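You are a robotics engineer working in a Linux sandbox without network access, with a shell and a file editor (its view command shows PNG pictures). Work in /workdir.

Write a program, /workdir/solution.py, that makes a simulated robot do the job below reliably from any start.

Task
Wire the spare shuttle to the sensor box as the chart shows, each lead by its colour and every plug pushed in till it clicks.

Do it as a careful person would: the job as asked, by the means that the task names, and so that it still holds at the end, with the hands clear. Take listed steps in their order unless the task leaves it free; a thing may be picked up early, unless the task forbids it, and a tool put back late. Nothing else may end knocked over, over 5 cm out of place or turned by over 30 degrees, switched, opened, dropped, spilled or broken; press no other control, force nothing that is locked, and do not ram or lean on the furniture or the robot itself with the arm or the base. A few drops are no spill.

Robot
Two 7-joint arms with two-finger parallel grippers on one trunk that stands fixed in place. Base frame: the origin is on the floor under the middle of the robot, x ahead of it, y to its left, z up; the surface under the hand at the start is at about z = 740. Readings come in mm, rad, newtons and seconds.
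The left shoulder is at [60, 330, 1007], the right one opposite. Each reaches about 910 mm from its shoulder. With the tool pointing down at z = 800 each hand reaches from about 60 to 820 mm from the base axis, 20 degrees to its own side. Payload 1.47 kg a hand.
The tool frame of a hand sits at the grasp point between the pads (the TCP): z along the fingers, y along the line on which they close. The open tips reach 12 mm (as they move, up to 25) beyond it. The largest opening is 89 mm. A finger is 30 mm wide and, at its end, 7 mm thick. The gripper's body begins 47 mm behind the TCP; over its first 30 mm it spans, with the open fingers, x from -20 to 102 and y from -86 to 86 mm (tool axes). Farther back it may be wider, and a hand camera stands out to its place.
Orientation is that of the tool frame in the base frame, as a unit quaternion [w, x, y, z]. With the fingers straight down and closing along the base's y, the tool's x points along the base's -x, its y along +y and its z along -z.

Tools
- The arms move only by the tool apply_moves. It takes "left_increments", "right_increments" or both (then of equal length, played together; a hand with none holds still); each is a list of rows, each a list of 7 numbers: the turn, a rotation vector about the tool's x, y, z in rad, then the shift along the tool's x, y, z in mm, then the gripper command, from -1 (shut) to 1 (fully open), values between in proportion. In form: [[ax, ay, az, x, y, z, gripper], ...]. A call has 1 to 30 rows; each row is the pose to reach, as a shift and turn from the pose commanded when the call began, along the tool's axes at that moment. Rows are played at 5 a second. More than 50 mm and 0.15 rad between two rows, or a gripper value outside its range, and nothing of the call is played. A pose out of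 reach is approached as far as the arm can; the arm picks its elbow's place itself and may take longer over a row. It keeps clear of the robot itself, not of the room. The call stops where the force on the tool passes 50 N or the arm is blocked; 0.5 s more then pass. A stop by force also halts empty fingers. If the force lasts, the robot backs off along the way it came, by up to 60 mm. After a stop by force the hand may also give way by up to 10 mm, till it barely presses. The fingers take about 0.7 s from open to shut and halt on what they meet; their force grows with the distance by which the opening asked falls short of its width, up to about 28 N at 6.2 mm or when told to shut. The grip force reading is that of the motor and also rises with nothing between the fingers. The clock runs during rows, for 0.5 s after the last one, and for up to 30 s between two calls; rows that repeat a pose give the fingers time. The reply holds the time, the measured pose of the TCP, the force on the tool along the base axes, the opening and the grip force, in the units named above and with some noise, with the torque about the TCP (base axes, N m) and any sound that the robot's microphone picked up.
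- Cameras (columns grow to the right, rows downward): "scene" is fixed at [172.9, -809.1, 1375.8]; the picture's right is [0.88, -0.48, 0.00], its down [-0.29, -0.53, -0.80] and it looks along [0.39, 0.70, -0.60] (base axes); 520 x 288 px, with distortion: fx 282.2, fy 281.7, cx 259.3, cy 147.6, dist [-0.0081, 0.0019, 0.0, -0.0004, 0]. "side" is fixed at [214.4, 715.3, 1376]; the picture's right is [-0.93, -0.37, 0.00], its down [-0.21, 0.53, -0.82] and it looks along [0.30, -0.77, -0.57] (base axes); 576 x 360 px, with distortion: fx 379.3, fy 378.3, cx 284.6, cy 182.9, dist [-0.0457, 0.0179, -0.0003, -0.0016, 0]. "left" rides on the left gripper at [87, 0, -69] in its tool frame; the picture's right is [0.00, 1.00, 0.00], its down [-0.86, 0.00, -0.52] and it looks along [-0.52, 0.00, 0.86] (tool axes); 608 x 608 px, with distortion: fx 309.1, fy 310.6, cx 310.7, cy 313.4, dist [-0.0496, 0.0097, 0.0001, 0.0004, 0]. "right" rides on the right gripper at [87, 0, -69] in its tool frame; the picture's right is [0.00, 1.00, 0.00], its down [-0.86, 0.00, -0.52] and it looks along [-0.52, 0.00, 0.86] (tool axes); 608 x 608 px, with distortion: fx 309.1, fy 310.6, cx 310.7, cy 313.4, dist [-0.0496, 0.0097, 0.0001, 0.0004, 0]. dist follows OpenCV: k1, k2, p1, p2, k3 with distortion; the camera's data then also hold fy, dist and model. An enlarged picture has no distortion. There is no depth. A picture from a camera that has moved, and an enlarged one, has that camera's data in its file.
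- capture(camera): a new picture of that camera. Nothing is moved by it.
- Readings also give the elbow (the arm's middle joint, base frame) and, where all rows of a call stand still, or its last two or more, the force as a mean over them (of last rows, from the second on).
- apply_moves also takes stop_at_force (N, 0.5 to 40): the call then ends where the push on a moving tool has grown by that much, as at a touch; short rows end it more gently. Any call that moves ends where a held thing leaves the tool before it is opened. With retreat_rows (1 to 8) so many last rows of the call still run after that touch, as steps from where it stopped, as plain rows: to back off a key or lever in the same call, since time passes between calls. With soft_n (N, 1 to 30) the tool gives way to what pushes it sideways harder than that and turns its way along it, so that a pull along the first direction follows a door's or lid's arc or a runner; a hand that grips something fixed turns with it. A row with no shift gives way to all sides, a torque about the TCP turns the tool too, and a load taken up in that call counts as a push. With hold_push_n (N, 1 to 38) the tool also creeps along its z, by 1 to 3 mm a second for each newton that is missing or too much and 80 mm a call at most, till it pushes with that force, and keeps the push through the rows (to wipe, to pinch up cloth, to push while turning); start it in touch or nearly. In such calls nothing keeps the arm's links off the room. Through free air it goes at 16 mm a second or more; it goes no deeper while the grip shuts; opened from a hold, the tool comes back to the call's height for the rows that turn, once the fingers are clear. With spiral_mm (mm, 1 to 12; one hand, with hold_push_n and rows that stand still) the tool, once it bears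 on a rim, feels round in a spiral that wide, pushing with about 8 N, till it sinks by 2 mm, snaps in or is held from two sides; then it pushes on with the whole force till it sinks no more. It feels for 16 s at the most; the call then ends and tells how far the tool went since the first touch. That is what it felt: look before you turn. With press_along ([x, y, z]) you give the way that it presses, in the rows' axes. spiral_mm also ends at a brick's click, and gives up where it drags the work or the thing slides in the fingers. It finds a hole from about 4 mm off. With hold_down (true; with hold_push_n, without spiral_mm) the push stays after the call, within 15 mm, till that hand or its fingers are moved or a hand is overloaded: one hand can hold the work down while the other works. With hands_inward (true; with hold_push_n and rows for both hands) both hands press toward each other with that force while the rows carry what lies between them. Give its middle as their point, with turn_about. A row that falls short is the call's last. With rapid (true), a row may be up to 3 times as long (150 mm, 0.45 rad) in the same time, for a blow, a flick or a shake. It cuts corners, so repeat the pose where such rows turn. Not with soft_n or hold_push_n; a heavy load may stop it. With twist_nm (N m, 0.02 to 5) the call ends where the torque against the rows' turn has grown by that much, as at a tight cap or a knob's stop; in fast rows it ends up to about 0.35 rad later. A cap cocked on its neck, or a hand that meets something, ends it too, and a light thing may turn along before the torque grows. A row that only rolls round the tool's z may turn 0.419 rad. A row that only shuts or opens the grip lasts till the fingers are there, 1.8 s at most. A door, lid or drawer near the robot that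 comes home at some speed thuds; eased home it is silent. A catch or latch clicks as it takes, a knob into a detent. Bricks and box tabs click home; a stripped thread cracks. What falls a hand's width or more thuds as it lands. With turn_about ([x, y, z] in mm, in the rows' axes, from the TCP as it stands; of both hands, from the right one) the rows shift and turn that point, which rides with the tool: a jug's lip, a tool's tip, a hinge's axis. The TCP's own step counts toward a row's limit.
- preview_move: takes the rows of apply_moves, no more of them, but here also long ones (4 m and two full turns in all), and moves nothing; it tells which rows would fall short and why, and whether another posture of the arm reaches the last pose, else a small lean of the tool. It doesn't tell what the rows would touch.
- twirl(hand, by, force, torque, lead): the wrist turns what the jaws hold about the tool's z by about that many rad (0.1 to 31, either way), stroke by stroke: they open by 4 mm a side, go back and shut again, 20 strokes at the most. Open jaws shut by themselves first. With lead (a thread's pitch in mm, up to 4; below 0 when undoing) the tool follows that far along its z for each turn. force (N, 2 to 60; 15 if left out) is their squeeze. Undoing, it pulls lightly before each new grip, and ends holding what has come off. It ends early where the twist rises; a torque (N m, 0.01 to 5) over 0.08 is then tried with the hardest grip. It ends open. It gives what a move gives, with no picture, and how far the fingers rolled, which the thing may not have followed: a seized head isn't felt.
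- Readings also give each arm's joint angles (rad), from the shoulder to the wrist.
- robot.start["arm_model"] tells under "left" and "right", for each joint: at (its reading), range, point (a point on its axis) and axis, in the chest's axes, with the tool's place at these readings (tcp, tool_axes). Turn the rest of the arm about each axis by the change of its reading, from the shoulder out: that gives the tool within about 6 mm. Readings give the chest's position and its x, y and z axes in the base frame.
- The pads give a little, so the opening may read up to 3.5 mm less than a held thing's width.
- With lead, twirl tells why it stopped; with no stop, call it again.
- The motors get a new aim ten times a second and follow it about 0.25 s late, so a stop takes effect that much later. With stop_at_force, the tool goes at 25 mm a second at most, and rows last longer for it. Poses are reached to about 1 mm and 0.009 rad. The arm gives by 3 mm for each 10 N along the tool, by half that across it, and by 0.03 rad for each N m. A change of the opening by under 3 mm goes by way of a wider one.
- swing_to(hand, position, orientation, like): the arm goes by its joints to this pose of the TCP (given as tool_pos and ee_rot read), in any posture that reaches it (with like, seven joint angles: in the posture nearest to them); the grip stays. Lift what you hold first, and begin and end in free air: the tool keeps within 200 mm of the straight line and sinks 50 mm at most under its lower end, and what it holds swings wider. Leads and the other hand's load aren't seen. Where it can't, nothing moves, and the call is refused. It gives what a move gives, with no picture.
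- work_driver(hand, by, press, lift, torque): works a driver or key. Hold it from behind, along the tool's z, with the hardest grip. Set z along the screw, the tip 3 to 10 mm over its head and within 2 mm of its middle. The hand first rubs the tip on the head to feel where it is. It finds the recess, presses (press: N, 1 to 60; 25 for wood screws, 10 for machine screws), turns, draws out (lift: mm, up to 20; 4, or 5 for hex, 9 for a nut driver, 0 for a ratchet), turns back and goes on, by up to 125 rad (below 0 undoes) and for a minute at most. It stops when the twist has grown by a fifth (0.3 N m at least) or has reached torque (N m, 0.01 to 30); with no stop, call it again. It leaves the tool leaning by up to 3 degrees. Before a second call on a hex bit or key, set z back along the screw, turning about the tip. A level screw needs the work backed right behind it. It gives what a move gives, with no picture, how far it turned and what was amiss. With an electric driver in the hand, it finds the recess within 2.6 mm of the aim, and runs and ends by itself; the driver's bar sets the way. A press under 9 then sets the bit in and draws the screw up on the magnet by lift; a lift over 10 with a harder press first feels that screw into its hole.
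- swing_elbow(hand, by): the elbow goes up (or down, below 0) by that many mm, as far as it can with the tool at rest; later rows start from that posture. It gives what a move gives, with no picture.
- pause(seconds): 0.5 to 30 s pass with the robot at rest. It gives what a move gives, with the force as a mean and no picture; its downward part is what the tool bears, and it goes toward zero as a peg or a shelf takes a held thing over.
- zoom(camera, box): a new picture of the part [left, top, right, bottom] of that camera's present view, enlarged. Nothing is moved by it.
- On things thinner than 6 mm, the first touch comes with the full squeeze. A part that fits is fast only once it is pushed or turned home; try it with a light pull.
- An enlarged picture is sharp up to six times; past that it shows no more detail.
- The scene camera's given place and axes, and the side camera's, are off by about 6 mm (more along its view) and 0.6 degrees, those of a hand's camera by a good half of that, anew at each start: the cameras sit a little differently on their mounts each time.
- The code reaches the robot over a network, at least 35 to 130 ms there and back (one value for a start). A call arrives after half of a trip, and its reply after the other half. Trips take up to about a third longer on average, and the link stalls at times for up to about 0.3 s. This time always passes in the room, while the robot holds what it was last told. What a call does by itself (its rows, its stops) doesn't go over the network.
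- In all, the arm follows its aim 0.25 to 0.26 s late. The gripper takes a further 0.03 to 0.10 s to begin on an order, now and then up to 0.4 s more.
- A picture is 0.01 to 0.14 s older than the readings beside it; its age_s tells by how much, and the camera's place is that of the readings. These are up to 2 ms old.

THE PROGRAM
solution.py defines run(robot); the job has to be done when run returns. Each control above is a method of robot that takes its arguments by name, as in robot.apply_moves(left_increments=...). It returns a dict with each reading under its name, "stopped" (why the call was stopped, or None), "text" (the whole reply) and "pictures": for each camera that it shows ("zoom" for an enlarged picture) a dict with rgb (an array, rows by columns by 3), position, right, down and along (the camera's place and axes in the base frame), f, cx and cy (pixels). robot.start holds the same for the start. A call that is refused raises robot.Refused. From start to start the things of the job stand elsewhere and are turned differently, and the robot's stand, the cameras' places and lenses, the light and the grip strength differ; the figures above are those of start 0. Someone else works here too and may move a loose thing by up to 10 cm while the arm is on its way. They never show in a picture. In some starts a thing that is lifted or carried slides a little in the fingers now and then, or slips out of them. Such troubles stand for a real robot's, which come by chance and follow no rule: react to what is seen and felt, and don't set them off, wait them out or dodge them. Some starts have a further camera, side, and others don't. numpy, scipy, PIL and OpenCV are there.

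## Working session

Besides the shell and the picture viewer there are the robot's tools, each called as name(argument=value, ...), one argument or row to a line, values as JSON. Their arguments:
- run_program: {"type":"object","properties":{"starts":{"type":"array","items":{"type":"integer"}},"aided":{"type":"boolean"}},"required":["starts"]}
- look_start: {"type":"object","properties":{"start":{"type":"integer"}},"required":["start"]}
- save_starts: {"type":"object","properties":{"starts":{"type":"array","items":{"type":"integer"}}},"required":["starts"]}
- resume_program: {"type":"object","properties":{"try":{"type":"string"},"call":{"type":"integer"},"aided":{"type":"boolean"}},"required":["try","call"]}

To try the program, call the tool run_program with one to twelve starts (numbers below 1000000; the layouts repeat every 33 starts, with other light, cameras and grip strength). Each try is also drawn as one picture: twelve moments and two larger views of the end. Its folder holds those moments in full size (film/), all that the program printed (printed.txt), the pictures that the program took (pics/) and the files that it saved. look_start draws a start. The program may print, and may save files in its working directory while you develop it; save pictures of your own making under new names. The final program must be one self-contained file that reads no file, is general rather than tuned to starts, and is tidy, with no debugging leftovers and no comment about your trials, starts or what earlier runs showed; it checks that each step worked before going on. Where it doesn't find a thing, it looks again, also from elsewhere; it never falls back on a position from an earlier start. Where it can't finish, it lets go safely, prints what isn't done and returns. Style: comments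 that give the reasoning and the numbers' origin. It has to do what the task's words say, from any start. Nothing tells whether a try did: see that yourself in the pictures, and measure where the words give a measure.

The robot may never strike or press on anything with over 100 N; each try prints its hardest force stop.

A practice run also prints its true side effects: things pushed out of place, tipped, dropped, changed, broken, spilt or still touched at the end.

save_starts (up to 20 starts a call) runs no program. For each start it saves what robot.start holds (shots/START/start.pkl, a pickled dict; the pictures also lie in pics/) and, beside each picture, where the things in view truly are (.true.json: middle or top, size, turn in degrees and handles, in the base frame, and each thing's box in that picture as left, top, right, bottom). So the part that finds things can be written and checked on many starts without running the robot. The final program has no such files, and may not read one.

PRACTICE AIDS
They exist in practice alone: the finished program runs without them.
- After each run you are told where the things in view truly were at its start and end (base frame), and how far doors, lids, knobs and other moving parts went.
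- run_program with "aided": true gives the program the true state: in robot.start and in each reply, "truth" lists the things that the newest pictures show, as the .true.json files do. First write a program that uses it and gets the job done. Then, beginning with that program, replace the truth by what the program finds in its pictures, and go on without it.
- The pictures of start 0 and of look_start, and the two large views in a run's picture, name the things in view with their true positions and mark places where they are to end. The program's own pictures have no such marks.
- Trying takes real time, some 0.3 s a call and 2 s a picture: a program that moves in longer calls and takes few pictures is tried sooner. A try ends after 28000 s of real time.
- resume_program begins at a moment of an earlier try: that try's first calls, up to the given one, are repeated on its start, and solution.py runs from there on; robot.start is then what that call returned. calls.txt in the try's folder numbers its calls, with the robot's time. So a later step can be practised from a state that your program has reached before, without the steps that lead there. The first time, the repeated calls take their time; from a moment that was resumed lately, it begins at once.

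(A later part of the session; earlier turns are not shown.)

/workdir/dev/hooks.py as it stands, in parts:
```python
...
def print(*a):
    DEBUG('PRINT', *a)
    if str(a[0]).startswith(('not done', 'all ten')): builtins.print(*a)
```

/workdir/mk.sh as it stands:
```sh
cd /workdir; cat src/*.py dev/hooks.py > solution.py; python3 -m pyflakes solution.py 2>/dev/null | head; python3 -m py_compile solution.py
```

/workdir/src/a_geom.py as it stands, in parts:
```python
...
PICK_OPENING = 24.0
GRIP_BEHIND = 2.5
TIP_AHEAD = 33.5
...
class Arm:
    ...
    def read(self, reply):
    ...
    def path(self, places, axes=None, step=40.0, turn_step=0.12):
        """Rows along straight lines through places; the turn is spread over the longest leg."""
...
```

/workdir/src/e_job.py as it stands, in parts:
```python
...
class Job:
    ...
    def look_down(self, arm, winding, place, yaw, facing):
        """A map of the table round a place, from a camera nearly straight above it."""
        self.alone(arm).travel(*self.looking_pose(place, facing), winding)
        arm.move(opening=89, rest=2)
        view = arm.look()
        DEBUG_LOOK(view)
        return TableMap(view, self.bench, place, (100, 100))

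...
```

```bash
cd /workdir && cat src/e_job.py dev/hooks.py
```

```text
# ---------------------------------------------------------------- the job

def level(place, z):
    return np.array([place[0], place[1], z])


class Job:
    def __init__(self, robot):
        self.arms = {side: Arm(robot, side) for side in SIDES}
        self.bench = self.wiring = None
        self.colour_of = {}
        self.clicked = set()
        self.setbacks = []

    def alone(self, arm):
        for other in self.arms.values():
            if other is not arm:
                other.park()
        return arm

    def nearer_arm(self, place):
        return self.arms["left" if place[1] > 0 else "right"]

    # ---- looking

    def find_bench(self):
        for x, y, pitch in ((430, 220, 0.45), (360, 260, 0.4), (520, 200, 0.5)):
            for arm in self.arms.values():
                arm.travel(np.array([x, arm.sign * y, 1020.0]), tool_axes(0, pitch))
                arm.move(opening=89, rest=2)
            views = [(side, arm.look()) for side, arm in self.arms.items()]
            evidence, bench = find_row([view for _, view in views])
            DEBUG("row", evidence, bench.middle, bench.yaw)
            if evidence < 3:
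                continue
            for (side, arm), left in zip(self.arms.items(), (110, -170)):
                self.alone(arm)
                for distance, yaw, pitch, roll in ((280, 0.45, 0.55, 0), (280, -0.45, 0.55, 0), (250, 0, 0.65, 0.35),
                                                   (250, 0, 0.65, -0.35), (250, 0, 0.8, 0), (240, 0, 0.25, 0)):
                    axes = tool_axes(bench.yaw + yaw, pitch, roll)
                    place = viewpoint(bench.point(left=left), distance, axes)
                    if arm.kinematics.posture(place, axes)[1] > LEAST_ROOM:
                        arm.travel(place, axes, winding=0)
                        arm.move(rest=2)
                        views.append((side, arm.look()))
                arm.park()
            for reach in (14, 3):
                mounts, bench, trusted = adjust(views, bench, reach)
            DEBUG("bench", len(views), bench.middle, bench.yaw, trusted, mounts)
            if trusted:
                for side, arm in self.arms.items():
                    arm.mount = mounts[side]
                self.bench = bench
                return
        raise Trouble("the row of sockets was not found")

    def find_chart(self):
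        for left, distance in ((0, 470), (120, 440), (-120, 440), (0, 520)):
            axes = tool_axes(self.bench.yaw, 1.0)
            place = viewpoint(self.bench.point(-170, left, 900), distance, axes)
            arm = self.alone(self.nearer_arm(place))
            try:
                arm.travel(place, axes)
            except Trouble:
                continue
            arm.move(rest=2)
            self.wiring = read_chart(arm.look().rgb) or read_chart(arm.look([110, 40, 510, 440]).rgb)
            if self.wiring:
                print("chart:", ", ".join(f"{colour} {port} - {name}" for colour, (port, name) in self.wiring.items()))
                self.colour_of = {name: colour for colour, ends in self.wiring.items() for name in ends}
                return
        raise Trouble("the chart could not be read")

    def overview(self, before, shift):
        """Three pictures from 390 mm above the table, which together show it along the whole bench."""
        left, right = self.arms.values()
        places = [self.bench.point(before, along + shift, 1060) for along in (310, -345, -20)]
        middle = self.nearer_arm(places[2])
        views = []
        for arm, place in zip((left, right, middle), places):
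            if arm is middle and not views[1:] and middle.place[2] < 1000:
                pass
            try:
                arm.travel(place, tool_axes(self.bench.yaw))
            except Trouble:
                continue
            arm.move(opening=89, rest=1)
            views.append(arm.look())
        return [(view, TableMap(view, self.bench, view.place + [70, 0, 0], (220, 330))) for view in views]

    def survey(self):
        sightings, filled = [], None
        for before, shift in ((150, 0), (230, 130), (230, -130)):
            looks = self.overview(before, shift)
            if filled is None:
                filled = {name: self.colour_of[name] for name in self.clicked if self.looks_filled(name, looks)}
            sightings += [plug for _, table in looks for colour in COLOURS for plug in table.plugs(colour)]
            plugs, complete = [], True
            for colour, ends in self.wiring.items():
                wanted = sum(name not in filled for name in ends)
                found = distinct([plug for plug in sightings if plug.colour == colour])[:wanted]
                complete &= len(found) == wanted and all(plug.score > 0.65 for plug in found)
                # Of equally good sightings, that from most nearly overhead shows truest what lies round the plug.
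                plugs += [min((other for other in sightings if other.colour == colour and other.score > 0.85 * plug.score
                               and np.linalg.norm(other.place - plug.place) < 12),
                              key=lambda other: abs(other.table.eye[1] - other.place[1])) for plug in found]
            if complete:
                break
        scene = Scene(plugs, filled)
        DEBUG_SCENE(scene, looks)
        return scene

    def looks_filled(self, name, looks):
        socket, inward = self.bench.socket(name), self.bench.inward
        view, table = min(looks, key=lambda look: abs(look[0].place[1] - socket[1]))
        skin = plug_skin(view, socket + PIN_DEPTH * inward, inward, np.arange(24, 40, 0.5)) / table.white
        return find_ring(view, socket, self.bench.yaw, 3)[1] < 0.6 and colour_share(skin, self.colour_of[name]) > 0.5

    def look_down(self, arm, winding, place, yaw, facing):
        """A map of the table round a place, from a camera nearly straight above it."""
        self.alone(arm).travel(*self.looking_pose(place, facing), winding)
        arm.move(opening=89, rest=2)
        view = arm.look()
        DEBUG_LOOK(view)
        return TableMap(view, self.bench, place, (100, 100))

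    @staticmethod
    def looking_pose(place, yaw):
        return level(place + 52 * heading(yaw)[:2], LOOK_Z), tool_axes(yaw)

    # ---- choosing a hand

    def choose_hand(self, *poses):
        """The arm and wrist winding with most room at all of some poses (place, axes), or None."""
        options = []
        for arm, winding in itertools.product(self.arms.values(), (0, 1)):
            room = 0.3
            for place, axes in poses:
                if room > LEAST_ROOM:
                    room = min(room, arm.kinematics.posture(place, axes, winding)[1])
            if room > LEAST_ROOM:
                own_side = arm.sign * np.mean([place[1] for place, _ in poses])
                options.append((room - 0.05 * winding + 2e-4 * own_side, arm, winding))
        return max(options, key=lambda option: option[0])[1:] if options else None

    def hand_for(self, body, yaw, socket):
        seat = self.bench.point(TIP_AHEAD, ALONG_ROW[socket], SOCKET_Z + 19)
        return self.choose_hand((level(body, TOUCH_Z), tool_axes(yaw)), (seat, tool_axes(self.bench.yaw)),
                                self.looking_pose(body, yaw))

    # ---- handling

    def descend(self, arm, place, yaw, opening, lift):
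        """Lower the open fingers astride a place until their tips are `lift` mm above the table."""
        arm.move(level(place, 870), level(place, 818), axes=tool_axes(yaw), opening=opening)
        stopped = arm.move(level(place, 790), step=5, stop_at_force=5)
        stopped = stopped or arm.move(level(place, 782), step=4, stop_at_force=5)
        stopped = stopped or arm.move(level(place, TOUCH_Z + (lift if lift > 3 else -4)), step=3, stop_at_force=5)
        height = arm.place[2] - TOUCH_Z
        DEBUG("descend", height, arm.place[:2] - place, bool(stopped))
        if height > max(lift, 4) + 2.5:
            raise Trouble(f"the fingers met something {height:.0f} mm above the table")
        if stopped:
            arm.move(arm.place + min(lift, 1.5) * UP)

    def let_go(self, arm):
        arm.move(opening=26, rest=2)
        if arm.place[2] < LOOK_Z:
            arm.move(arm.place + 55 * UP, level(arm.place - 20 * self.bench.inward, max(LOOK_Z + 20, arm.place[2] + 60)), step=25)

    def held_tip(self, arm, colour, below):
        """The tip of the held plug in the tool's axes; trouble if the plug is gone or another lead is caught on it."""
        if not 13 < arm.width < 16.5:
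            raise Trouble(f"the fingers are {arm.width:.0f} mm apart, not 15 as on a plug")
        view = arm.look([245, 360, 375, 490])
        forward = -arm.axes[:, 0]
        tip = arm.place + arm.axes @ [-TIP_AHEAD, 0, below]
        skin = plug_skin(view, tip, forward, np.arange(12, 42, 0.5))
        skin = skin / self.white[arm.side] * 1.5
        caught = [other for other in HUES if other != colour and colour_share(skin, other) > 0.07]
        shift, contrast = collar_shift(view, tip, forward)
        DEBUG("held", arm.width, shift, contrast, caught)
        if caught:
            raise Trouble(f"the {caught[0]} lead is caught on the {colour} plug")
        if contrast < 0.3 or not -6 < shift < 10:
            raise Trouble(f"the {colour} plug sits badly in the fingers")
        return np.array([-TIP_AHEAD - shift, 0, below])

    def carry(self, arm, goal, axes, height=CARRY_Z):
        """Up, across and down with something in the hand; a pull of 5 N, half of what unseats a plug, stops it."""
        stopped = arm.move(level(arm.place, height), level(goal, height), goal, axes=axes, step=12, stop_at_force=5)
        DEBUG("carry", arm.place - goal, arm.force, arm.width, stopped, arm.heard)
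        if stopped:
            raise Trouble(f"the carry was stopped: {stopped}")

    def insert(self, arm, colour, name, below):
        socket, inward = self.bench.socket(name), self.bench.inward
        for search in (False, True):
            tip = self.held_tip(arm, colour, below)
            # The joints' play shifts the hand by up to 3 mm when it sets off in a new direction. Creeping up in
            # steps, each aimed anew from the readings, takes that up before the pin gets to the hole.
            for gap in (8, 5.5, 3.5, 2, 1.5):
                arm.move(socket - gap * inward - arm.axes @ tip, step=3, stop_at_force=6)
                off = arm.place + arm.axes @ tip - socket
                DEBUG("  creep", off)
                if gap <= 2 and np.hypot(off @ self.bench.left, off[2]) < 0.6:
                    break
            if search:
                arm.play([(np.zeros(3), arm.aim_axes)], rest=5, hold_push_n=18, spiral_mm=5, press_along=[-1, 0, 0])
            else:
                arm.move(arm.place + 22 * inward, step=1.5, rest=2, stop_at_force=20)
            depth = (arm.place + arm.axes @ tip - socket) @ inward
            DEBUG("push", search, depth, arm.place + arm.axes @ tip - socket, arm.heard, arm.force, arm.reply["text"][-300:] if search else "")
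            if "snap" in arm.heard and depth > 6:
                return
            arm.move(arm.place - (depth + 12) * inward, step=3, rest=2)
        raise Trouble(f"the {colour} plug did not click into {name}")

    def plug_in(self, scene, plug, name, arm, winding):
        table = self.look_down(arm, winding, plug.place, plug.yaw, plug.yaw)
        self.white[arm.side] = table.white
        seen = [other for other in table.plugs(plug.colour) if np.linalg.norm(other.place - plug.place) < 12]
        if not seen:
            raise Trouble(f"the {plug.colour} plug is not where it was seen")
        body, yaw = seen[0].place, seen[0].yaw
        hindrance, beside = Surroundings(table, scene, plug).on_plug(body, yaw)
        DEBUG("close", body, np.degrees(yaw), seen[0].score, hindrance, beside)
        if hindrance > SPECK:
            return False
        # With a cable lying right beside the plug, the tips stay just above that cable.
        self.descend(arm, body - GRIP_BEHIND * heading(yaw)[:2], yaw, PICK_OPENING, 4.5 if beside > SPECK else 1.5)
        arm.move(opening=0, rest=2)
        origin, below = (arm.place, arm.aim_axes), arm.place[2] - PLUG_Z
        tip = self.held_tip(arm, plug.colour, below)
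        try:
            axes = tool_axes(self.bench.yaw)
            self.carry(arm, self.bench.socket(name) - 12 * self.bench.inward - axes @ tip, axes)
            self.insert(arm, plug.colour, name, below)
        except Trouble:
            if arm.width > 3:
                self.put_back(arm, *origin)
            raise
        self.clicked.add(name)
        self.let_go(arm)
        return True

    def put_back(self, arm, place, axes):
        """Lay the held plug down where it was taken from or, if the way there is barred, where the hand is."""
        try:
            self.carry(arm, place + 10 * UP, axes)
        except Trouble:
            pass
        arm.move(level(arm.place, place[2]), step=4, stop_at_force=4)

    def pull_clear(self, scene, plug, name):
        """Take a plug that can't be gripped where it lies by its cable, and pull it to where it can."""
        around = Surroundings(plug.table, scene, plug)
        tether = next((self.bench.point(40, ALONG_ROW[other])[:2] for other, colour in scene.filled.items()
                       if colour == plug.colour), None)
        costs = np.tanh(around.on_cable(plug.cable[:, :2], plug.cable[:, 2]) / 30)
        costs = 4 * ndimage.maximum_filter1d(costs, 3) + np.arange(len(costs)) / 30
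        costs += [2 * self.setbacks_at(spot[:2], 20) for spot in plug.cable]
        plans = []
        for k in [k for k in np.argsort(costs) if k >= 4][:12:3]:
            spot = plug.cable[k]
            for cost, goal, yaw, body in pulls(scene, plug, around, spot, tether)[:40:2]:
                if not self.hand_for(body, yaw, name):
                    continue
                # A cable may be gripped either way round.
                hands = [(flip, self.choose_hand(self.looking_pose(spot[:2], spot[2] + flip),
                                                 (level(spot, TOUCH_Z), tool_axes(spot[2] + flip)),
                                                 (level(goal, TOUCH_Z), tool_axes(yaw + flip)))) for flip in (0, np.pi)]
                hands = [(flip, hand) for flip, hand in hands if hand]
                if hands:
                    plans.append((costs[k] + cost, k, goal, yaw, *hands[0]))
                    break
        if not plans:
            raise Trouble(f"there is no way to get at the {plug.colour} plug")
        cost, k, goal, yaw, flip, (arm, winding) = min(plans, key=lambda plan: plan[0])
        spot = plug.cable[k]
        DEBUG("pull", plug.colour, cost, k, spot, goal, np.degrees(yaw), flip, arm.side, winding)
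        self.setbacks.append(spot[:2])
        table = self.look_down(arm, winding, spot[:2], spot[2], spot[2] + flip)
        start = plug.cable[max(k - 6, 0)]
        run = table.trace(plug.colour, start[:2], start[2])[min(k, 4):10]
        if not len(run):
            raise Trouble(f"the {plug.colour} cable is not where it was seen")
        hindrance = Surroundings(table, scene, plug).on_cable(run[:, :2], run[:, 2])
        grip = run[np.argmin(hindrance + 0.2 * np.linalg.norm(run[:, :2] - spot[:2], axis=1))]
        DEBUG("cable", grip, hindrance)
        if hindrance.min() > 3 * SPECK:
            raise Trouble(f"there is no room for the fingers at the {plug.colour} cable")
        self.descend(arm, grip[:2], grip[2] + flip, 18, 0.7)
        arm.move(opening=0, rest=2)
        DEBUG("cable width", arm.width)
        if not 0.8 < arm.width < 11:
            raise Trouble(f"the fingers are {arm.width:.0f} mm apart, not on the {plug.colour} cable")
        try:
            self.carry(arm, level(goal, TOUCH_Z + 6), tool_axes(yaw + flip), TOUCH_Z + 17)
        finally:
            self.let_go(arm)

    def setbacks_at(self, place, distance):
        return sum(np.linalg.norm(place - other) < distance for other in self.setbacks)

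    def step(self, scene):
        colour = next_lead(scene, self.bench, self.wiring)
        plug, name = next_end(scene, self.bench, colour, self.wiring[colour])
        hand = self.hand_for(plug.place, plug.yaw, name)
        DEBUG("STEP", colour, name, plug.place, np.degrees(plug.yaw), plug.score, hand and (hand[0].side, hand[1]))
        if hand and not self.setbacks_at(plug.place, 12):
            try:
                if self.plug_in(scene, plug, name, *hand):
                    return
            except Trouble:
                self.setbacks.append(plug.place)
                raise
        self.pull_clear(scene, plug, name)

    def wire(self):
        self.white = {}
        for _ in range(40):
            scene = self.survey()
            self.clicked = set(scene.filled)
            if len(scene.filled) == len(ALONG_ROW):
                return
            if not scene.plugs:
                raise Trouble("the plugs that are still loose can't be found")
            try:
                self.step(scene)
            except Trouble as trouble:
                print(f"{trouble}; looking again")
                DEBUG("TROUBLE", trouble)
                self.hands_off()

    def hands_off(self):
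        for arm in self.arms.values():
            if arm.opening < 80 and arm.place[2] < LOOK_Z:
                self.let_go(arm)


def run(robot):
    job = Job(robot)
    try:
        job.find_bench()
        job.find_chart()
        job.wire()
    except Trouble as trouble:
        print(trouble)
    job.hands_off()
    for arm in job.arms.values():
        arm.park()
    missing = [name for name in ALONG_ROW if name not in job.clicked]
    print("not done: no plug in " + ", ".join(missing) if missing else "all ten plugs are in")


import builtins, pickle, time
np.set_printoptions(precision=1, suppress=True, linewidth=220)
_LOG = open('log.txt', 'w'); _N = [0, 0]; _JOB = []; _REC = []
def DEBUG(*a):
    t = max((arm.reply.get('clock', 0) for arm in _JOB[0].arms.values())) if _JOB else 0
    builtins.print(f'[{_N[0]} t{t:.0f}]', *[round(float(v), 2) if isinstance(v, (float, np.floating)) else v for v in a], file=_LOG, flush=True)
def _count(robot):
    for name in ('apply_moves', 'swing_to', 'capture', 'zoom'):
        def wrapped(f=getattr(robot, name), **k):
            _N[0] += 1
            r = f(**k)
            if r.get('heard') and r['heard'] != 'snap': DEBUG('HEARD', r['heard'])
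            return r
        setattr(robot, name, wrapped)
def DEBUG_SCENE(scene, looks):
    b = _JOB[0].bench; _N[1] += 1
    xs = np.arange(b.middle[0] + 30, b.middle[0] - 345, -1.5); ys = np.arange(b.middle[1] + 540, b.middle[1] - 570, -1.5)
    G = np.stack(np.broadcast_arrays(xs[:, None], ys[None], 745.), -1)
    k = np.argmin([np.abs(ys - v.place[1]) for v, _ in looks], 0); im = np.zeros(G.shape, np.uint8)
    for i, (v, t) in enumerate(looks): im[:, k == i] = np.clip(v.sample(G) / t.white * 170, 0, 255)[:, k == i]
    px = lambda p: np.round(np.stack([ys[0] - p[..., 1], xs[0] - p[..., 0]], -1) / 1.5).astype(np.int32)
    for p in scene.plugs: cv2.polylines(im, [px(p.points(np.array([[-14, -11], [14, -11], [36, 0], [14, 11], [-14, 11]])))], 1, (255, 0, 255))
    cv2.putText(im, str(_N[0]), (3, 15), 0, .5, (255, 0, 0)); cv2.imwrite(f'map{_N[1]:02d}.jpg', im[..., ::-1])
    DEBUG('SCENE', sorted(scene.filled), [(p.colour[:3], round(float(p.score), 2)) for p in scene.plugs if p.score < .85], len(scene.plugs))
    pickle.dump(({s: a.mount for s, a in _JOB[0].arms.items()}, (b.middle, b.yaw)), open('cal.pkl', 'wb'))
def DEBUG_LOOK(view): pass
_init = Job.__init__
def _job_init(self, robot):
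    _count(robot); _init(self, robot); _JOB.append(self)
Job.__init__ = _job_init
def print(*a):
    DEBUG('PRINT', *a)
    if str(a[0]).startswith(('not done', 'all ten')): builtins.print(*a)
```

```bash
cd /workdir && sed -i 's/^GRIP_BEHIND = 2.5/GRIP_BEHIND = 4.0/' src/a_geom.py && python3 - <<'E'
import re
s=open('src/e_job.py').read()
s=s.replace("""            if arm is middle and not views[1:] and middle.place[2] < 1000:
                pass
""","")
s=s.replace("def look_down(self, arm, winding, place, yaw, facing):","def look_down(self, arm, winding, place, facing):")
s=s.replace("self.look_down(arm, winding, plug.place, plug.yaw, plug.yaw)","self.look_down(arm, winding, plug.place, plug.yaw)")
s=s.replace("self.look_down(arm, winding, spot[:2], spot[2], spot[2] + flip)","self.look_down(arm, winding, spot[:2], spot[2] + flip)")
s=s.replace("        self.white = {}\n        for _ in range(40)","        for _ in range(40)")
s=s.replace("        self.colour_of = {}\n","        self.colour_of, self.white = {}, {}\n")
open('src/e_job.py','w').write(s)
E
sh mk.sh; ls runs | tail -5
```

```text
011_start5
011_start6
011_start7
011_start8
012_start0
```

run_program(
  starts=[0,1,2,3],
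)

```text
start 0: the program ran to its end; ended at 686 s after 434 calls; force stops 0; side effects: none; picture: runs/013_start0/film.png
truly, at the start (base frame, mm): yellow lead middle [442.0, -60.0, 743.0]; yellow plug middle [586.0, -12.0, 747.0], turned -97.0 degrees; yellow plug middle [571.0, -139.0, 747.0], turned -97.0 degrees; blue lead middle [457.0, 321.0, 743.0]; blue plug middle [601.0, 369.0, 747.0], turned -96.0 degrees; blue plug middle [587.0, 242.0, 747.0], turned -96.0 degrees; orange lead middle [430.0, -321.0, 743.0]; orange plug middle [500.0, -186.0, 747.0], turned -53.0 degrees; orange plug middle [578.0, -288.0, 747.0], turned -53.0 degrees; black lead middle [348.0, -1.0, 740.0]; black plug middle [480.0, 69.0, 747.0], turned -90.0 degrees; black plug middle [490.0, -58.0, 747.0], turned -87.0 degrees; green lead middle [370.0, -481.0, 741.0]; green plug middle [460.0, -357.0, 748.0], turned -61.0 degrees; green plug middle [521.0, -470.0, 747.0], turned -61.0 degrees
truly, at the end (base frame, mm): yellow lead middle [547.0, -132.0, 759.0]; yellow plug middle [669.0, 0.0, 780.0], turned -90.0 degrees; yellow plug middle [670.0, -275.0, 780.0], turned -90.0 degrees; blue lead middle [544.0, 89.0, 759.0]; blue plug middle [669.0, 220.0, 780.0], turned -90.0 degrees; blue plug middle [669.0, -40.0, 780.0], turned -90.0 degrees; orange lead middle [546.0, -218.0, 758.0]; orange plug middle [670.0, -80.0, 780.0], turned -90.0 degrees; orange plug middle [670.0, -355.0, 780.0], turned -90.0 degrees; black lead middle [541.0, -1.0, 759.0]; black plug middle [669.0, 120.0, 780.0], turned -90.0 degrees; black plug middle [670.0, -120.0, 780.0], turned -90.0 degrees; green lead middle [546.0, -299.0, 758.0]; green plug middle [669.0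, -160.0, 780.0], turned -90.0 degrees; green plug middle [670.0, -435.0, 780.0], turned -90.0 degrees
all ten plugs are in

start 1: the program ran to its end; ended at 849 s after 508 calls; force stops 0; side effects: none; picture: runs/013_start1/film.png
truly, at the start (base frame, mm): yellow lead middle [458.0, 103.0, 743.0]; yellow plug middle [608.0, 126.0, 747.0], turned -106.0 degrees; yellow plug middle [572.0, 3.0, 747.0], turned -106.0 degrees; blue lead middle [491.0, 417.0, 743.0]; blue plug middle [631.0, 477.0, 747.0], turned -92.0 degrees; blue plug middle [627.0, 349.0, 747.0], turned -92.0 degrees; orange lead middle [491.0, 50.0, 744.0]; orange plug middle [643.0, 39.0, 747.0], turned -119.0 degrees; orange plug middle [580.0, -72.0, 747.0], turned -119.0 degrees; black lead middle [407.0, 280.0, 743.0]; black plug middle [556.0, 310.0, 747.0], turned -104.0 degrees; black plug middle [526.0, 186.0, 747.0], turned -104.0 degrees; green lead middle [387.0, -331.0, 743.0]; green plug middle [484.0, -215.0, 747.0], turned -65.0 degrees; green plug middle [539.0, -330.0, 747.0], turned -65.0 degrees
truly, at the end (base frame, mm): yellow lead middle [546.0, 14.0, 757.0]; yellow plug middle [669.0, 150.0, 780.0], turned -90.0 degrees; yellow plug middle [669.0, -125.0, 780.0], turned -90.0 degrees; blue lead middle [544.0, 238.0, 759.0]; blue plug middle [669.0, 370.0, 780.0], turned -90.0 degrees; blue plug middle [669.0, 110.0, 780.0], turned -90.0 degrees; orange lead middle [546.0, -69.0, 758.0]; orange plug middle [669.0, 70.0, 780.0], turned -90.0 degrees; orange plug middle [669.0, -205.0, 780.0], turned -90.0 degrees; black lead middle [541.0, 149.0, 758.0]; black plug middle [669.0, 270.0, 780.0], turned -90.0 degrees; black plug middle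 [669.0, 30.0, 780.0], turned -90.0 degrees; green lead middle [546.0, -145.0, 759.0]; green plug middle [669.0, -10.0, 780.0], turned -90.0 degrees; green plug middle [669.0, -285.0, 780.0], turned -90.0 degrees
all ten plugs are in

start 2: the program ran to its end; ended at 848 s after 565 calls; force stops 0; side effects: none; picture: runs/013_start2/film.png
truly, at the start (base frame, mm): yellow lead middle [469.0, 7.0, 744.0]; yellow plug middle [599.0, 84.0, 747.0], turned -84.0 degrees; yellow plug middle [613.0, -43.0, 747.0], turned -84.0 degrees; blue lead middle [356.0, 418.0, 740.0]; blue plug middle [502.0, 455.0, 747.0], turned -100.0 degrees; blue plug middle [480.0, 336.0, 747.0], turned -97.0 degrees; orange lead middle [452.0, -93.0, 743.0]; orange plug middle [556.0, 19.0, 747.0], turned -68.0 degrees; orange plug middle [604.0, -100.0, 747.0], turned -68.0 degrees; black lead middle [481.0, 249.0, 743.0]; black plug middle [599.0, 346.0, 747.0], turned -76.0 degrees; black plug middle [631.0, 222.0, 747.0], turned -76.0 degrees; green lead middle [449.0, -240.0, 743.0]; green plug middle [581.0, -164.0, 747.0], turned -85.0 degrees; green plug middle [593.0, -291.0, 747.0], turned -85.0 degrees; wiring chart middle [885.0, 87.0, 899.0], turned -83.0 degrees
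truly, at the end (base frame, mm): yellow lead middle [546.0, 60.0, 758.0]; yellow plug middle [669.0, 200.0, 780.0], turned -90.0 degrees; yellow plug middle [669.0, -75.0, 780.0], turned -90.0 degrees; blue lead middle [544.0, 288.0, 759.0]; blue plug middle [669.0, 420.0, 780.0], turned -90.0 degrees; blue plug middle [669.0, 160.0, 780.0], turned -90.0 degrees; orange lead middle [547.0, -14.0, 757.0]; orange plug middle [669.0, 120.0, 780.0], turned -90.0 degrees; orange plug middle [669.0, -155.0, 780.0], turned -90.0 degrees; black lead middle [541.0, 202.0, 758.0]; black plug middle [669.0, 320.0, 780.0], turned -90.0 degrees; black plug middle [669.0, 80.0, 780.0], turned -90.0 degrees; green lead middle [546.0, -95.0, 759.0]; green plug middle [669.0, 40.0, 780.0], turned -90.0 degrees; green plug middle [669.0, -235.0, 780.0], turned -90.0 degrees
all ten plugs are in

start 3: the program ran to its end; ended at 613 s after 380 calls; force stops 0; side effects: none; picture: runs/013_start3/film.png
truly, at the start (base frame, mm): yellow lead middle [448.0, -61.0, 743.0]; yellow plug middle [598.0, -21.0, 747.0], turned -98.0 degrees; yellow plug middle [569.0, -144.0, 748.0], turned -95.0 degrees; blue lead middle [370.0, 200.0, 743.0]; blue plug middle [468.0, 326.0, 747.0], turned -55.0 degrees; blue plug middle [511.0, 213.0, 747.0], turned -60.0 degrees; orange lead middle [467.0, -177.0, 744.0]; orange plug middle [614.0, -212.0, 747.0], turned -126.0 degrees; orange plug middle [537.0, -314.0, 747.0], turned -128.0 degrees; black lead middle [398.0, 76.0, 743.0]; black plug middle [519.0, 134.0, 747.0], turned -93.0 degrees; black plug middle [551.0, 45.0, 747.0], turned -82.0 degrees; green lead middle [407.0, -461.0, 743.0]; green plug middle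 [544.0, -395.0, 747.0], turned -89.0 degrees; green plug middle [546.0, -523.0, 747.0], turned -89.0 degrees
truly, at the end (base frame, mm): yellow lead middle [547.0, -139.0, 757.0]; yellow plug middle [669.0, 0.0, 780.0], turned -90.0 degrees; yellow plug middle [670.0, -275.0, 780.0], turned -90.0 degrees; blue lead middle [555.0, 59.0, 759.0]; blue plug middle [669.0, 220.0, 780.0], turned -90.0 degrees; blue plug middle [669.0, -40.0, 780.0], turned -90.0 degrees; orange lead middle [546.0, -215.0, 758.0]; orange plug middle [669.0, -80.0, 780.0], turned -90.0 degrees; orange plug middle [670.0, -355.0, 780.0], turned -90.0 degrees; black lead middle [544.0, 16.0, 759.0]; black plug middle [669.0, 120.0, 780.0], turned -90.0 degrees; black plug middle [670.0, -120.0, 780.0], turned -90.0 degrees; green lead middle [546.0, -295.0, 759.0]; green plug middle [670.0, -160.0, 780.0], turned -90.0 degrees; green plug middle [670.0, -435.0, 780.0], turned -90.0 degrees
all ten plugs are in
```

```bash
cd /workdir && cp solution.py dev/sol_013.py && for s in 0 1 2 3; do echo == $s; grep -E "bench|TROUBLE|HEARD|pull|cable|push|close|held" runs/013_start$s/log.txt | cut -c1-200 | head -60; done
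```

```text
== 0
[45 t58] bench 14 [684.3 -79.5 780. ] 0.0 True {'left': array([ 0. ,  0. , -0. , -0.5,  2. ,  1.2]), 'right': array([-0. ,  0. , -0. ,  3.8, -7.1, -5.9])}
[61 t79] close [ 497.5 -188.2] 37.36 1.0 0.0 0.0
[68 t89] held 15.0 0.0 1.15 []
[70 t101] held 15.0 -0.1 0.85 []
[76 t110] push False 11.39 [11.4 -0.1 -0.4] snap [-0.4 -0.4 -0.1] 
[91 t128] close [ 468.1 -164.5] 41.31 1.0 0.0 4.79
[98 t138] held 14.6 1.2 1.0 []
[100 t150] held 14.6 1.1 0.83 []
[105 t158] push False 11.59 [11.6 -0.1 -0.3] snap [ 0.2  0.2 -0.9] 
[120 t178] close [ 556.6 -363.8] -29.0 1.0 0.0 0.0
[127 t188] held 14.9 0.4 1.25 []
[129 t197] held 14.9 0.7 1.21 []
[135 t206] push False 11.05 [11.  -0.1  0. ] snap [-2.5 -0.2 -0.4] 
[150 t224] close [ 599.6 -316.7] -26.94 1.0 0.0 0.0
[157 t234] held 14.9 0.2 1.42 []
[159 t241] held 14.9 0.3 1.33 []
[165 t250] push False 10.76 [10.8 -0.1 -0.3] snap [-1.5  0.2 -0.8] 
[180 t268] close [582.  -11.2] -6.56 1.0 0.0 0.0
[187 t278] held 14.9 0.2 1.14 []
[189 t285] held 14.9 1.2 0.99 []
[194 t293] push False 11.73 [11.7 -0.1 -0.5] snap [-2.1 -1.  -0.8] 
[218 t323] close [ 570.2 -138.4] -4.13 1.0 2.9 0.0
[225 t333] held 14.8 -0.1 1.24 []
[227 t344] held 14.8 0.1 1.37 []
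[232 t352] push False 11.46 [11.5 -0.3 -0.4] snap [-1.3  0.   0. ] 
[247 t371] close [509.7  29.4] -2.18 1.0 0.0 0.0
[254 t380] held 14.8 2.9 0.94 []
[256 t392] held 14.8 3.3 0.88 []
[261 t400] push False 10.95 [11.  -0.4 -1. ] snap [-1.9  0.6 -0.3] 
[276 t418] close [559.3 -83.8] -25.94 1.0 137.2 0.05
[276 t418] pull black 1.11 19 [476.8 -35.4  -0.7] [423.6 -82.8] -0.44 0 right 0
[279 t421] cable [477.1 -35.   -0.7] [68.  0.  0.  0.  0.  0.]
[285 t431] cable width 3.6
[301 t457] close [ 497.1 -122.2] -42.5 0.84 52.39 73.71
[301 t457] pull black 0.94 10 [453.3 -81.7  -0.8] [402.2 -33.9] -43.1 0 right 0
[304 t460] cable [453.4 -81.6  -0.8] [19.4  0.6  0.   0.   0.   0. ]
[310 t470] cable width 3.9
[322 t489] pull black 1.04 4 [420.2 -51.2  -0.9] [460.8   9.8] -101.5 0 right 0
[326 t496] cable [420.3 -51.1  -0.9] [0. 0. 0. 0. 0. 0.]
[332 t505] cable width 3.5
[348 t532] close [467.3 -23.2] -70.5 0.73 0.0 0.0
[355 t541] held 14.8 3.4 1.1 []
[357 t554] held 14.8 3.9 0.75 []
[362 t562] push False 11.83 [11.8 -0.2 -0.4] snap [-0.4  0.5 -1. ] 
[377 t582] close [581.8 242.8] -6.52 1.0 0.0 0.0
[384 t592] held 14.8 1.4 0.95 []
[387 t609] held 14.8 1.6 0.84 []
[392 t617] push False 10.66 [10.7 -0.1 -0.2] snap [-0.4  0.2 -2.3] 
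[407 t638] close [655.9 363.9] 64.94 1.0 0.0 0.0
[414 t648] held 14.7 0.1 1.02 []
[416 t658] held 14.7 -1.2 1.05 []
[421 t666] push False 9.8 [ 9.8 -0.2 -0.2] snap [-1.2  0.8 -0.4] 
== 1
[45 t60] bench 14 [684.4  70.6 780. ] 0.0 True {'left': array([ 0. , -0. , -0. ,  2.1, -2.5, -2.7]), 'right': array([-0. ,  0. , -0. , -0.9,  1.5, -0.8])}
[61 t82] close [576.7 -69.7] -29.35 1.0 0.0 0.0
[68 t92] held 14.9 -0.1 1.39 []
[70 t103] held 14.9 0.2 1.3 []
[76 t112] push False 10.97 [11.  -0.6 -0.5] snap [-1.7  0.2  1.2] 
[87 t124] pull orange 0.31 4 [617.5  38.    0.1] [577.6  34.3] 5.35 0 left 0
[91 t131] cable [617.5  38.    0.1] [0. 0. 0. 0. 0. 0.]
[97 t141] cable width 6.8
[109 t158] pull orange 1.68 29 [488.9 -10.4   0.7] [ 424.5 -141. ] 45.3 0 right 0
[113 t166] cable [488.8 -10.2   0.7] [3.8 0.  0.  0.  0.  0. ]
[119 t176] cable width 3.0
[135 t203] close [514.  -34.9] 48.43 1.0 0.78 6.72
[142 t213] held 14.8 1.7 1.13 []
[144 t225] held 14.8 1.0 1.07 []
[149 t233] push False 9.68 [ 9.7 -0.7  0.4]  [ 2.3 -1.1 -2.2] 
[151 t235] held 14.8 1.1 1.04 []
[157 t258] push True 8.92 [ 8.9 -0.4  0. ]  [-8.1 -1.1  1.4] 29, -0.522, 1.545, -2.414]
[160 t273] TROUBLE the orange plug did not click into 3
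[171 t287] pull orange 0.77 10 [475.3 -80.3   0.8] [ 412.4 -114.9] 37.14 0 right 0
[175 t295] cable [474.7 -79.7   0.8] [20.5  0.   0.   0.   0.   0. ]
[181 t306] cable width 3.4
[197 t332] close [457.8 -69.1] 52.13 1.0 0.0 0.0
[204 t342] held 14.9 0.8 1.2 []
[206 t356] held 14.9 0.5 1.08 []
[211 t364] push False 11.2 [11.2 -0.4 -0.5] snap [-1.1 -0.1 -0.3] 
[226 t383] close [603.9 127.8] -16.04 1.0 0.0 0.0
[233 t393] held 14.7 -0.3 1.37 []
[235 t400] held 14.7 -0.1 1.19 []
[241 t410] push False 10.93 [10.9 -0.5 -0.5] snap [ 0.5 -1.9 -0.8] 
[256 t430] close [519.5 -73.8] -47.5 1.0 0.0 0.0
[263 t440] held 14.6 -0.6 1.42 []
[265 t450] held 14.6 0.0 1.31 []
[271 t459] push False 10.87 [10.9 -0.3 -0.5] snap [-3.2 -0.9 -0.6] 
[286 t479] close [ 509.9 -300.7] -1.82 1.0 138.16 21.16
[286 t479] pull green 0.28 4 [ 473.5 -299.2   -0.1] [ 433.5 -297.7] -2.08 0 right 0
[289 t482] cable [ 473.4 -299.4   -0. ] [0. 0. 0. 0. 0. 0.]
[295 t492] cable width 3.5
[307 t509] pull green 0.84 4 [ 434.8 -294.9   -0.1] [ 395.  -291.9] -4.33 0 right 0
[311 t516] cable [ 434.8 -294.9   -0.1] [0. 0. 0. 0. 0. 0.]
[317 t526] cable width 3.6
[333 t549] close [ 431.6 -256.6] 16.93 1.0 0.0 0.0
[340 t559] held 14.8 -0.2 1.21 []
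[343 t578] held 14.8 0.1 1.08 []
[348 t586] push False 11.16 [11.2 -0.6 -0.3] snap [-0.4 -0.2 -0.1] 
[363 t606] close [ 542.9 -292.6] -48.5 1.0 0.0 0.0
[370 t616] held 14.7 0.7 1.31 []
[372 t625] held 14.7 0.2 1.19 []
[377 t633] push False 10.76 [10.8 -0.5 -0.3] snap [-1.4  0.5 -0.9] 
[392 t652] close [521.6 187.2] -13.76 1.0 0.0 0.0
[399 t662] held 14.8 0.2 1.2 []
[401 t674] held 14.8 0.6 1.04 []
[406 t683] push False 10.75 [10.7 -0.6 -0.4] snap [-0.8  0.3  0.4] 
[421 t702] close [615.1 313. ] 36.0 0.98 7.66 0.36
[428 t712] held 14.8 1.0 1.16 []
[430 t718] held 14.8 1.1 1.13 []
[436 t728] push False 10.91 [10.9 -0.6 -0.2] snap [-0.2  0.6 -0.2] 
[451 t749] close [622.8 349.9] -2.39 1.0 0.0 0.0
[458 t759] held 15.0 -0.9 1.14 []
[460 t774] held 15.0 -0.3 0.84 []
[465 t782] push False 10.91 [10.9 -0.4 -0.1] snap [-2.   0.4 -0.3] 
== 2
[45 t54] bench 14 [684.1 119.9 780. ] 0.0 True {'left': array([-0. ,  0. ,  0. ,  0.6,  0.3, -3.6]), 'right': array([-0. , -0. , -0. ,  1.1, -0.4,  7.4])}
[61 t75] close [608.5 -43.2] 5.81 1.0 0.0 0.0
[68 t84] held 14.9 -1.4 1.29 []
[70 t91] held 14.9 -1.7 1.25 []
[76 t99] push False 10.86 [10.9  0.1 -0.4] snap [-0.2 -0.1 -1.4] 
[91 t117] close [627.2  88.3] 14.84 1.0 0.0 0.0
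[98 t126] held 14.5 1.8 0.96 []
[100 t135] held 14.5 1.7 1.03 []
[106 t144] push False 10.5 [10.5 -0.  -0.4] snap [-1.5 -2.2 -0.2] 
[121 t162] close [550.8  16.5] 22.29 1.0 0.0 0.0
[128 t171] held 15.0 -0.5 1.17 []
[130 t182] held 15.0 0.1 1.04 []
[136 t190] push False 11.2 [11.2 -0.  -0.6] snap [-1.3 -0.2  0.8] 
[151 t209] close [ 576.2 -164.1] 5.55 1.0 0.0 0.0
[158 t218] held 14.8 -0.6 1.12 []
[160 t232] held 14.8 -0.6 0.94 []
[166 t240] push False 11.7 [11.7  0.1 -0. ] snap [-1.  -1.8  2.1] 
[181 t261] close [ 637.4 -108. ] -18.14 1.0 173.9 0.0
[181 t261] pull orange 0.6 10 [582.1 -89.2  -0.3] [525.3 -92.3] -7.5 0 right 0
[184 t264] cable [582.3 -88.7  -0.4] [3. 0. 0. 0. 0. 0.]
[190 t274] cable width 3.8
[206 t296] close [ 584.4 -102.4] -9.73 1.0 0.0 0.0
[213 t305] held 14.8 1.2 1.13 []
[215 t313] held 14.8 1.3 1.06 []
[220 t321] push False 11.25 [11.3  0.3 -0.5] snap [-1.2 -0.7 -0.7] 
[235 t342] close [ 632.6 -301.7] -51.4 1.0 100.0 0.0
[235 t342] pull green 0.49 4 [ 611.1 -274.6   -0.9] [ 576.4 -252.7] -41.0 0 right 0
[238 t345] cable [ 611.1 -274.6   -0.9] [0. 0. 0. 0. 0. 0.]
[244 t354] cable width 6.4
[256 t370] pull green 0.46 4 [ 576.8 -250.2   -0.8] [ 548.5 -221.9] -45.0 0 right 0
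[260 t377] cable [ 576.8 -250.2   -0.8] [0. 0. 0. 0. 0. 0.]
[266 t387] cable width 6.4
[278 t402] pull green 0.47 4 [ 547.8 -221.4   -0.8] [ 520.9 -191.8] -47.67 0 right 0
[282 t409] cable [ 548.2 -221.1   -0.8] [0. 0. 0. 0. 0. 0.]
[288 t418] cable width 6.3
[300 t434] pull green 0.48 4 [ 519.8 -194.3   -0.9] [ 493.6 -164.1] -49.0 0 right 0
[304 t442] cable [ 520.  -194.1   -0.9] [0. 0. 0. 0. 0. 0.]
[310 t451] cable width 6.5
[322 t468] pull green 0.5 4 [ 495.  -170.1   -0.9] [ 471.5 -137.7] -54.0 0 right 0
[326 t475] cable [ 494.9 -170.2   -0.9] [0. 0. 0. 0. 0. 0.]
[332 t485] cable width 3.9
[344 t501] pull green 0.5 4 [ 474.6 -135.9   -0.9] [ 441.3 -111.9] -44.5 0 right 0
[348 t508] cable [ 474.6 -135.9   -0.9] [0. 0. 0. 0. 0. 0.]
[354 t518] cable width 3.5
[370 t541] close [ 468.1 -158.2] -64.0 1.0 0.0 0.0
[377 t550] held 14.8 0.3 1.21 []
[379 t562] held 14.8 0.4 1.05 []
[384 t570] push False 10.82 [10.8  0.4 -0.1] snap [-3.4 -0.3  1. ] 
[399 t590] close [593.6 344.3] 14.59 1.0 0.0 0.0
[406 t599] held 14.7 0.1 1.03 []
[408 t606] held 14.7 0.4 1.05 []
[413 t614] push False 10.72 [10.7  0.  -0.4] snap [-1.7 -1.   0.1] 
[428 t633] close [659.5 230.5] 12.4 0.98 293.49 0.0
[428 t633] pull black 1.03 21 [559.1 211.2   0.1] [472.3 228. ] 0.81 0 left 0
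[431 t636] cable [559.1 212.1   0.1] [0. 0. 0. 0. 0. 0.]
[437 t646] cable width 3.6
[453 t670] close [575.4 229. ] 13.58 1.0 0.0 0.0
[460 t679] held 14.8 2.1 0.93 []
[462 t690] held 14.8 2.1 0.86 []
[468 t699] push False 10.73 [10.7 -0.1 -1.1] snap [ 1.8 -1.7 -1.8] 
== 3
[45 t60] bench 14 [684.4 -79.2 780. ] 0.0 True {'left': array([ 0. ,  0. ,  0. , -1. , -1.9, -7.5]), 'right': array([-0. ,  0. , -0. ,  0.6, -1.7,  1.9])}
[61 t81] close [ 564.9 -143.4] -5.44 1.0 0.0 31.56
[67 t89] held 15.3 0.9 1.24 []
[69 t100] held 15.3 0.4 1.34 []
[75 t109] push False 10.7 [10.7 -0.3 -0.7] snap [-0.2 -1.2 -1.1] 
[90 t129] close [ 612.4 -209.3] -37.67 1.0 0.0 0.0
[97 t139] held 15.0 -0.2 1.44 []
[99 t149] held 15.0 -0.8 1.01 []
[104 t157] push False 10.48 [10.5 -0.5 -0.3] snap [-2.6 -2.3  0.8] 
[119 t177] close [609.6  -7.9] 23.5 1.0 0.0 0.0
[126 t187] held 14.8 1.3 1.12 []
[128 t193] held 14.8 1.4 0.99 []
[133 t201] push False 11.74 [11.7 -0.5 -0.2] snap [-1.6  0.  -0.6] 
[148 t220] close [ 533.6 -312.5] -44.38 1.0 0.0 0.0
[155 t230] held 14.9 0.0 1.47 []
[157 t239] held 14.9 -1.2 1.32 []
[162 t247] push False 9.52 [ 9.5 -0.3  0. ] snap [ 0.  -0.4 -1.4] 
[177 t267] close [ 539.9 -394.6] 1.1 1.0 0.0 0.0
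[184 t277] held 14.9 -0.1 1.27 []
[187 t293] held 14.9 -0.3 0.96 []
[192 t301] push False 10.48 [10.5 -0.4 -0.3] snap [-2.9  0.1 -2.2] 
[207 t323] close [ 551.  -534.6] -65.1 0.87 0.0 0.0
[214 t333] held 14.6 1.6 1.13 []
[216 t343] held 14.6 0.3 1.1 []
[222 t352] push False 9.19 [ 9.2 -0.4  0.5] snap [-1.4 -1.8  1. ] 
[237 t371] close [507.7 211.5] 30.2 1.0 0.0 0.0
[244 t381] held 15.0 0.3 1.01 []
[247 t398] held 15.0 -0.9 0.8 []
[253 t407] push False 10.22 [10.2 -0.6 -0.2] snap [-0.4 -0.2 -1.1] 
[268 t427] close [465.5 332.8] 78.92 0.99 0.0 0.0
[275 t437] held 14.9 1.8 1.3 []
[277 t450] held 14.9 0.9 1.14 []
[282 t458] push False 10.82 [10.8 -0.5 -0.1] snap [-2.6 -0.9  1.4] 
[297 t476] close [546.2  44.8] 7.94 1.0 0.0 0.0
[304 t486] held 14.9 0.2 1.0 []
[306 t499] held 14.9 -0.1 1.0 []
[312 t508] push False 10.44 [10.4 -0.5 -0.7] snap [-0.7 -0.5 -0.9] 
[327 t527] close [542.9 170.1] 29.29 1.0 100.98 21.16
[327 t527] pull black 0.4 4 [510.4 152.2   0.5] [475.5 132.6] 29.42 0 left 0
[330 t530] cable [510.6 151.8   0.5] [0. 0. 0. 0. 0. 0.]
[336 t540] cable width 6.8
[352 t563] close [506.7 167.5] 40.5 0.97 0.0 0.0
[359 t573] held 14.8 2.5 0.99 []
[361 t583] held 14.8 1.0 1.06 []
[367 t592] push False 10.4 [10.4 -0.6 -0. ] snap [-1.1 -0.5 -0.2] 
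```

View /workdir/runs/013_start2/film.png

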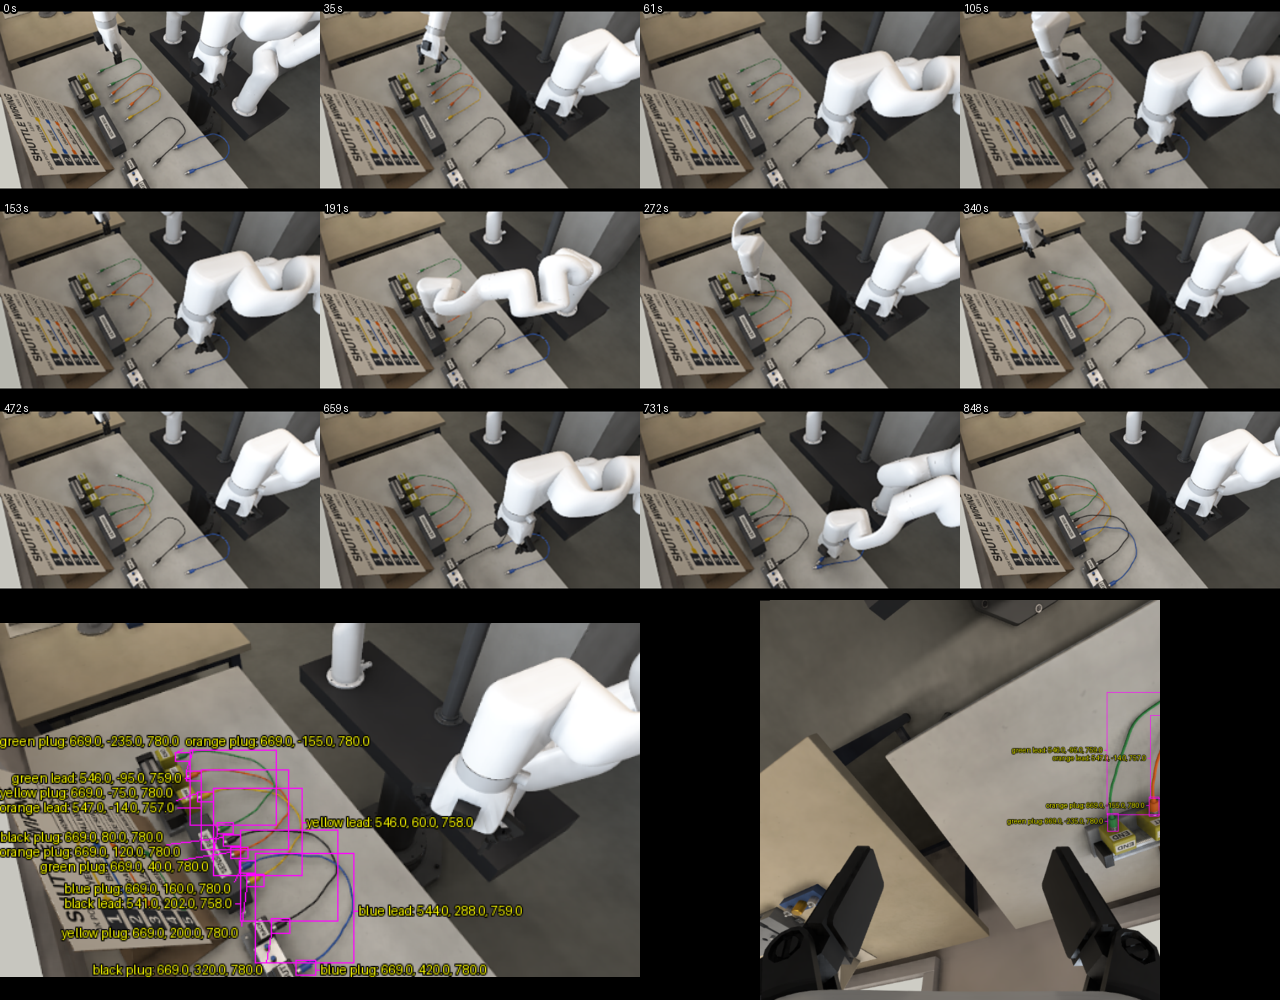

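```bash
cd /workdir && cat > dev/summ.py <<'E'
import sys,glob,re,os
run=sys.argv[1]
for d in sorted(glob.glob(f'/workdir/runs/{run}_start*'),key=lambda s:int(s.split('start')[-1])):
    if not os.path.exists(d+'/log.txt'): print(d,'no log'); continue
    L=open(d+'/log.txt').read().splitlines()
    pulls=sum(' pull ' in l for l in L); push=[l for l in L if ' push ' in l]
    print(d.split('_')[-1],'pulls',pulls,'pushes',len(push),'nosnap',sum('snap' not in l for l in push), L[-1][:70])
    for l in L:
        if 'TROUBLE' in l or 'HEARD' in l or 'NOTE' in l: print('    ',l[:150])
E
python3 dev/summ.py 013
```

```text
start0 pulls 3 pushes 10 nosnap 0 [434 t686] PRINT all ten plugs are in
start1 pulls 5 pushes 12 nosnap 2 [508 t849] PRINT all ten plugs are in
     [160 t273] TROUBLE the orange plug did not click into 3
start2 pulls 9 pushes 10 nosnap 0 [565 t848] PRINT all ten plugs are in
start3 pulls 1 pushes 10 nosnap 0 [380 t612] PRINT all ten plugs are in
```

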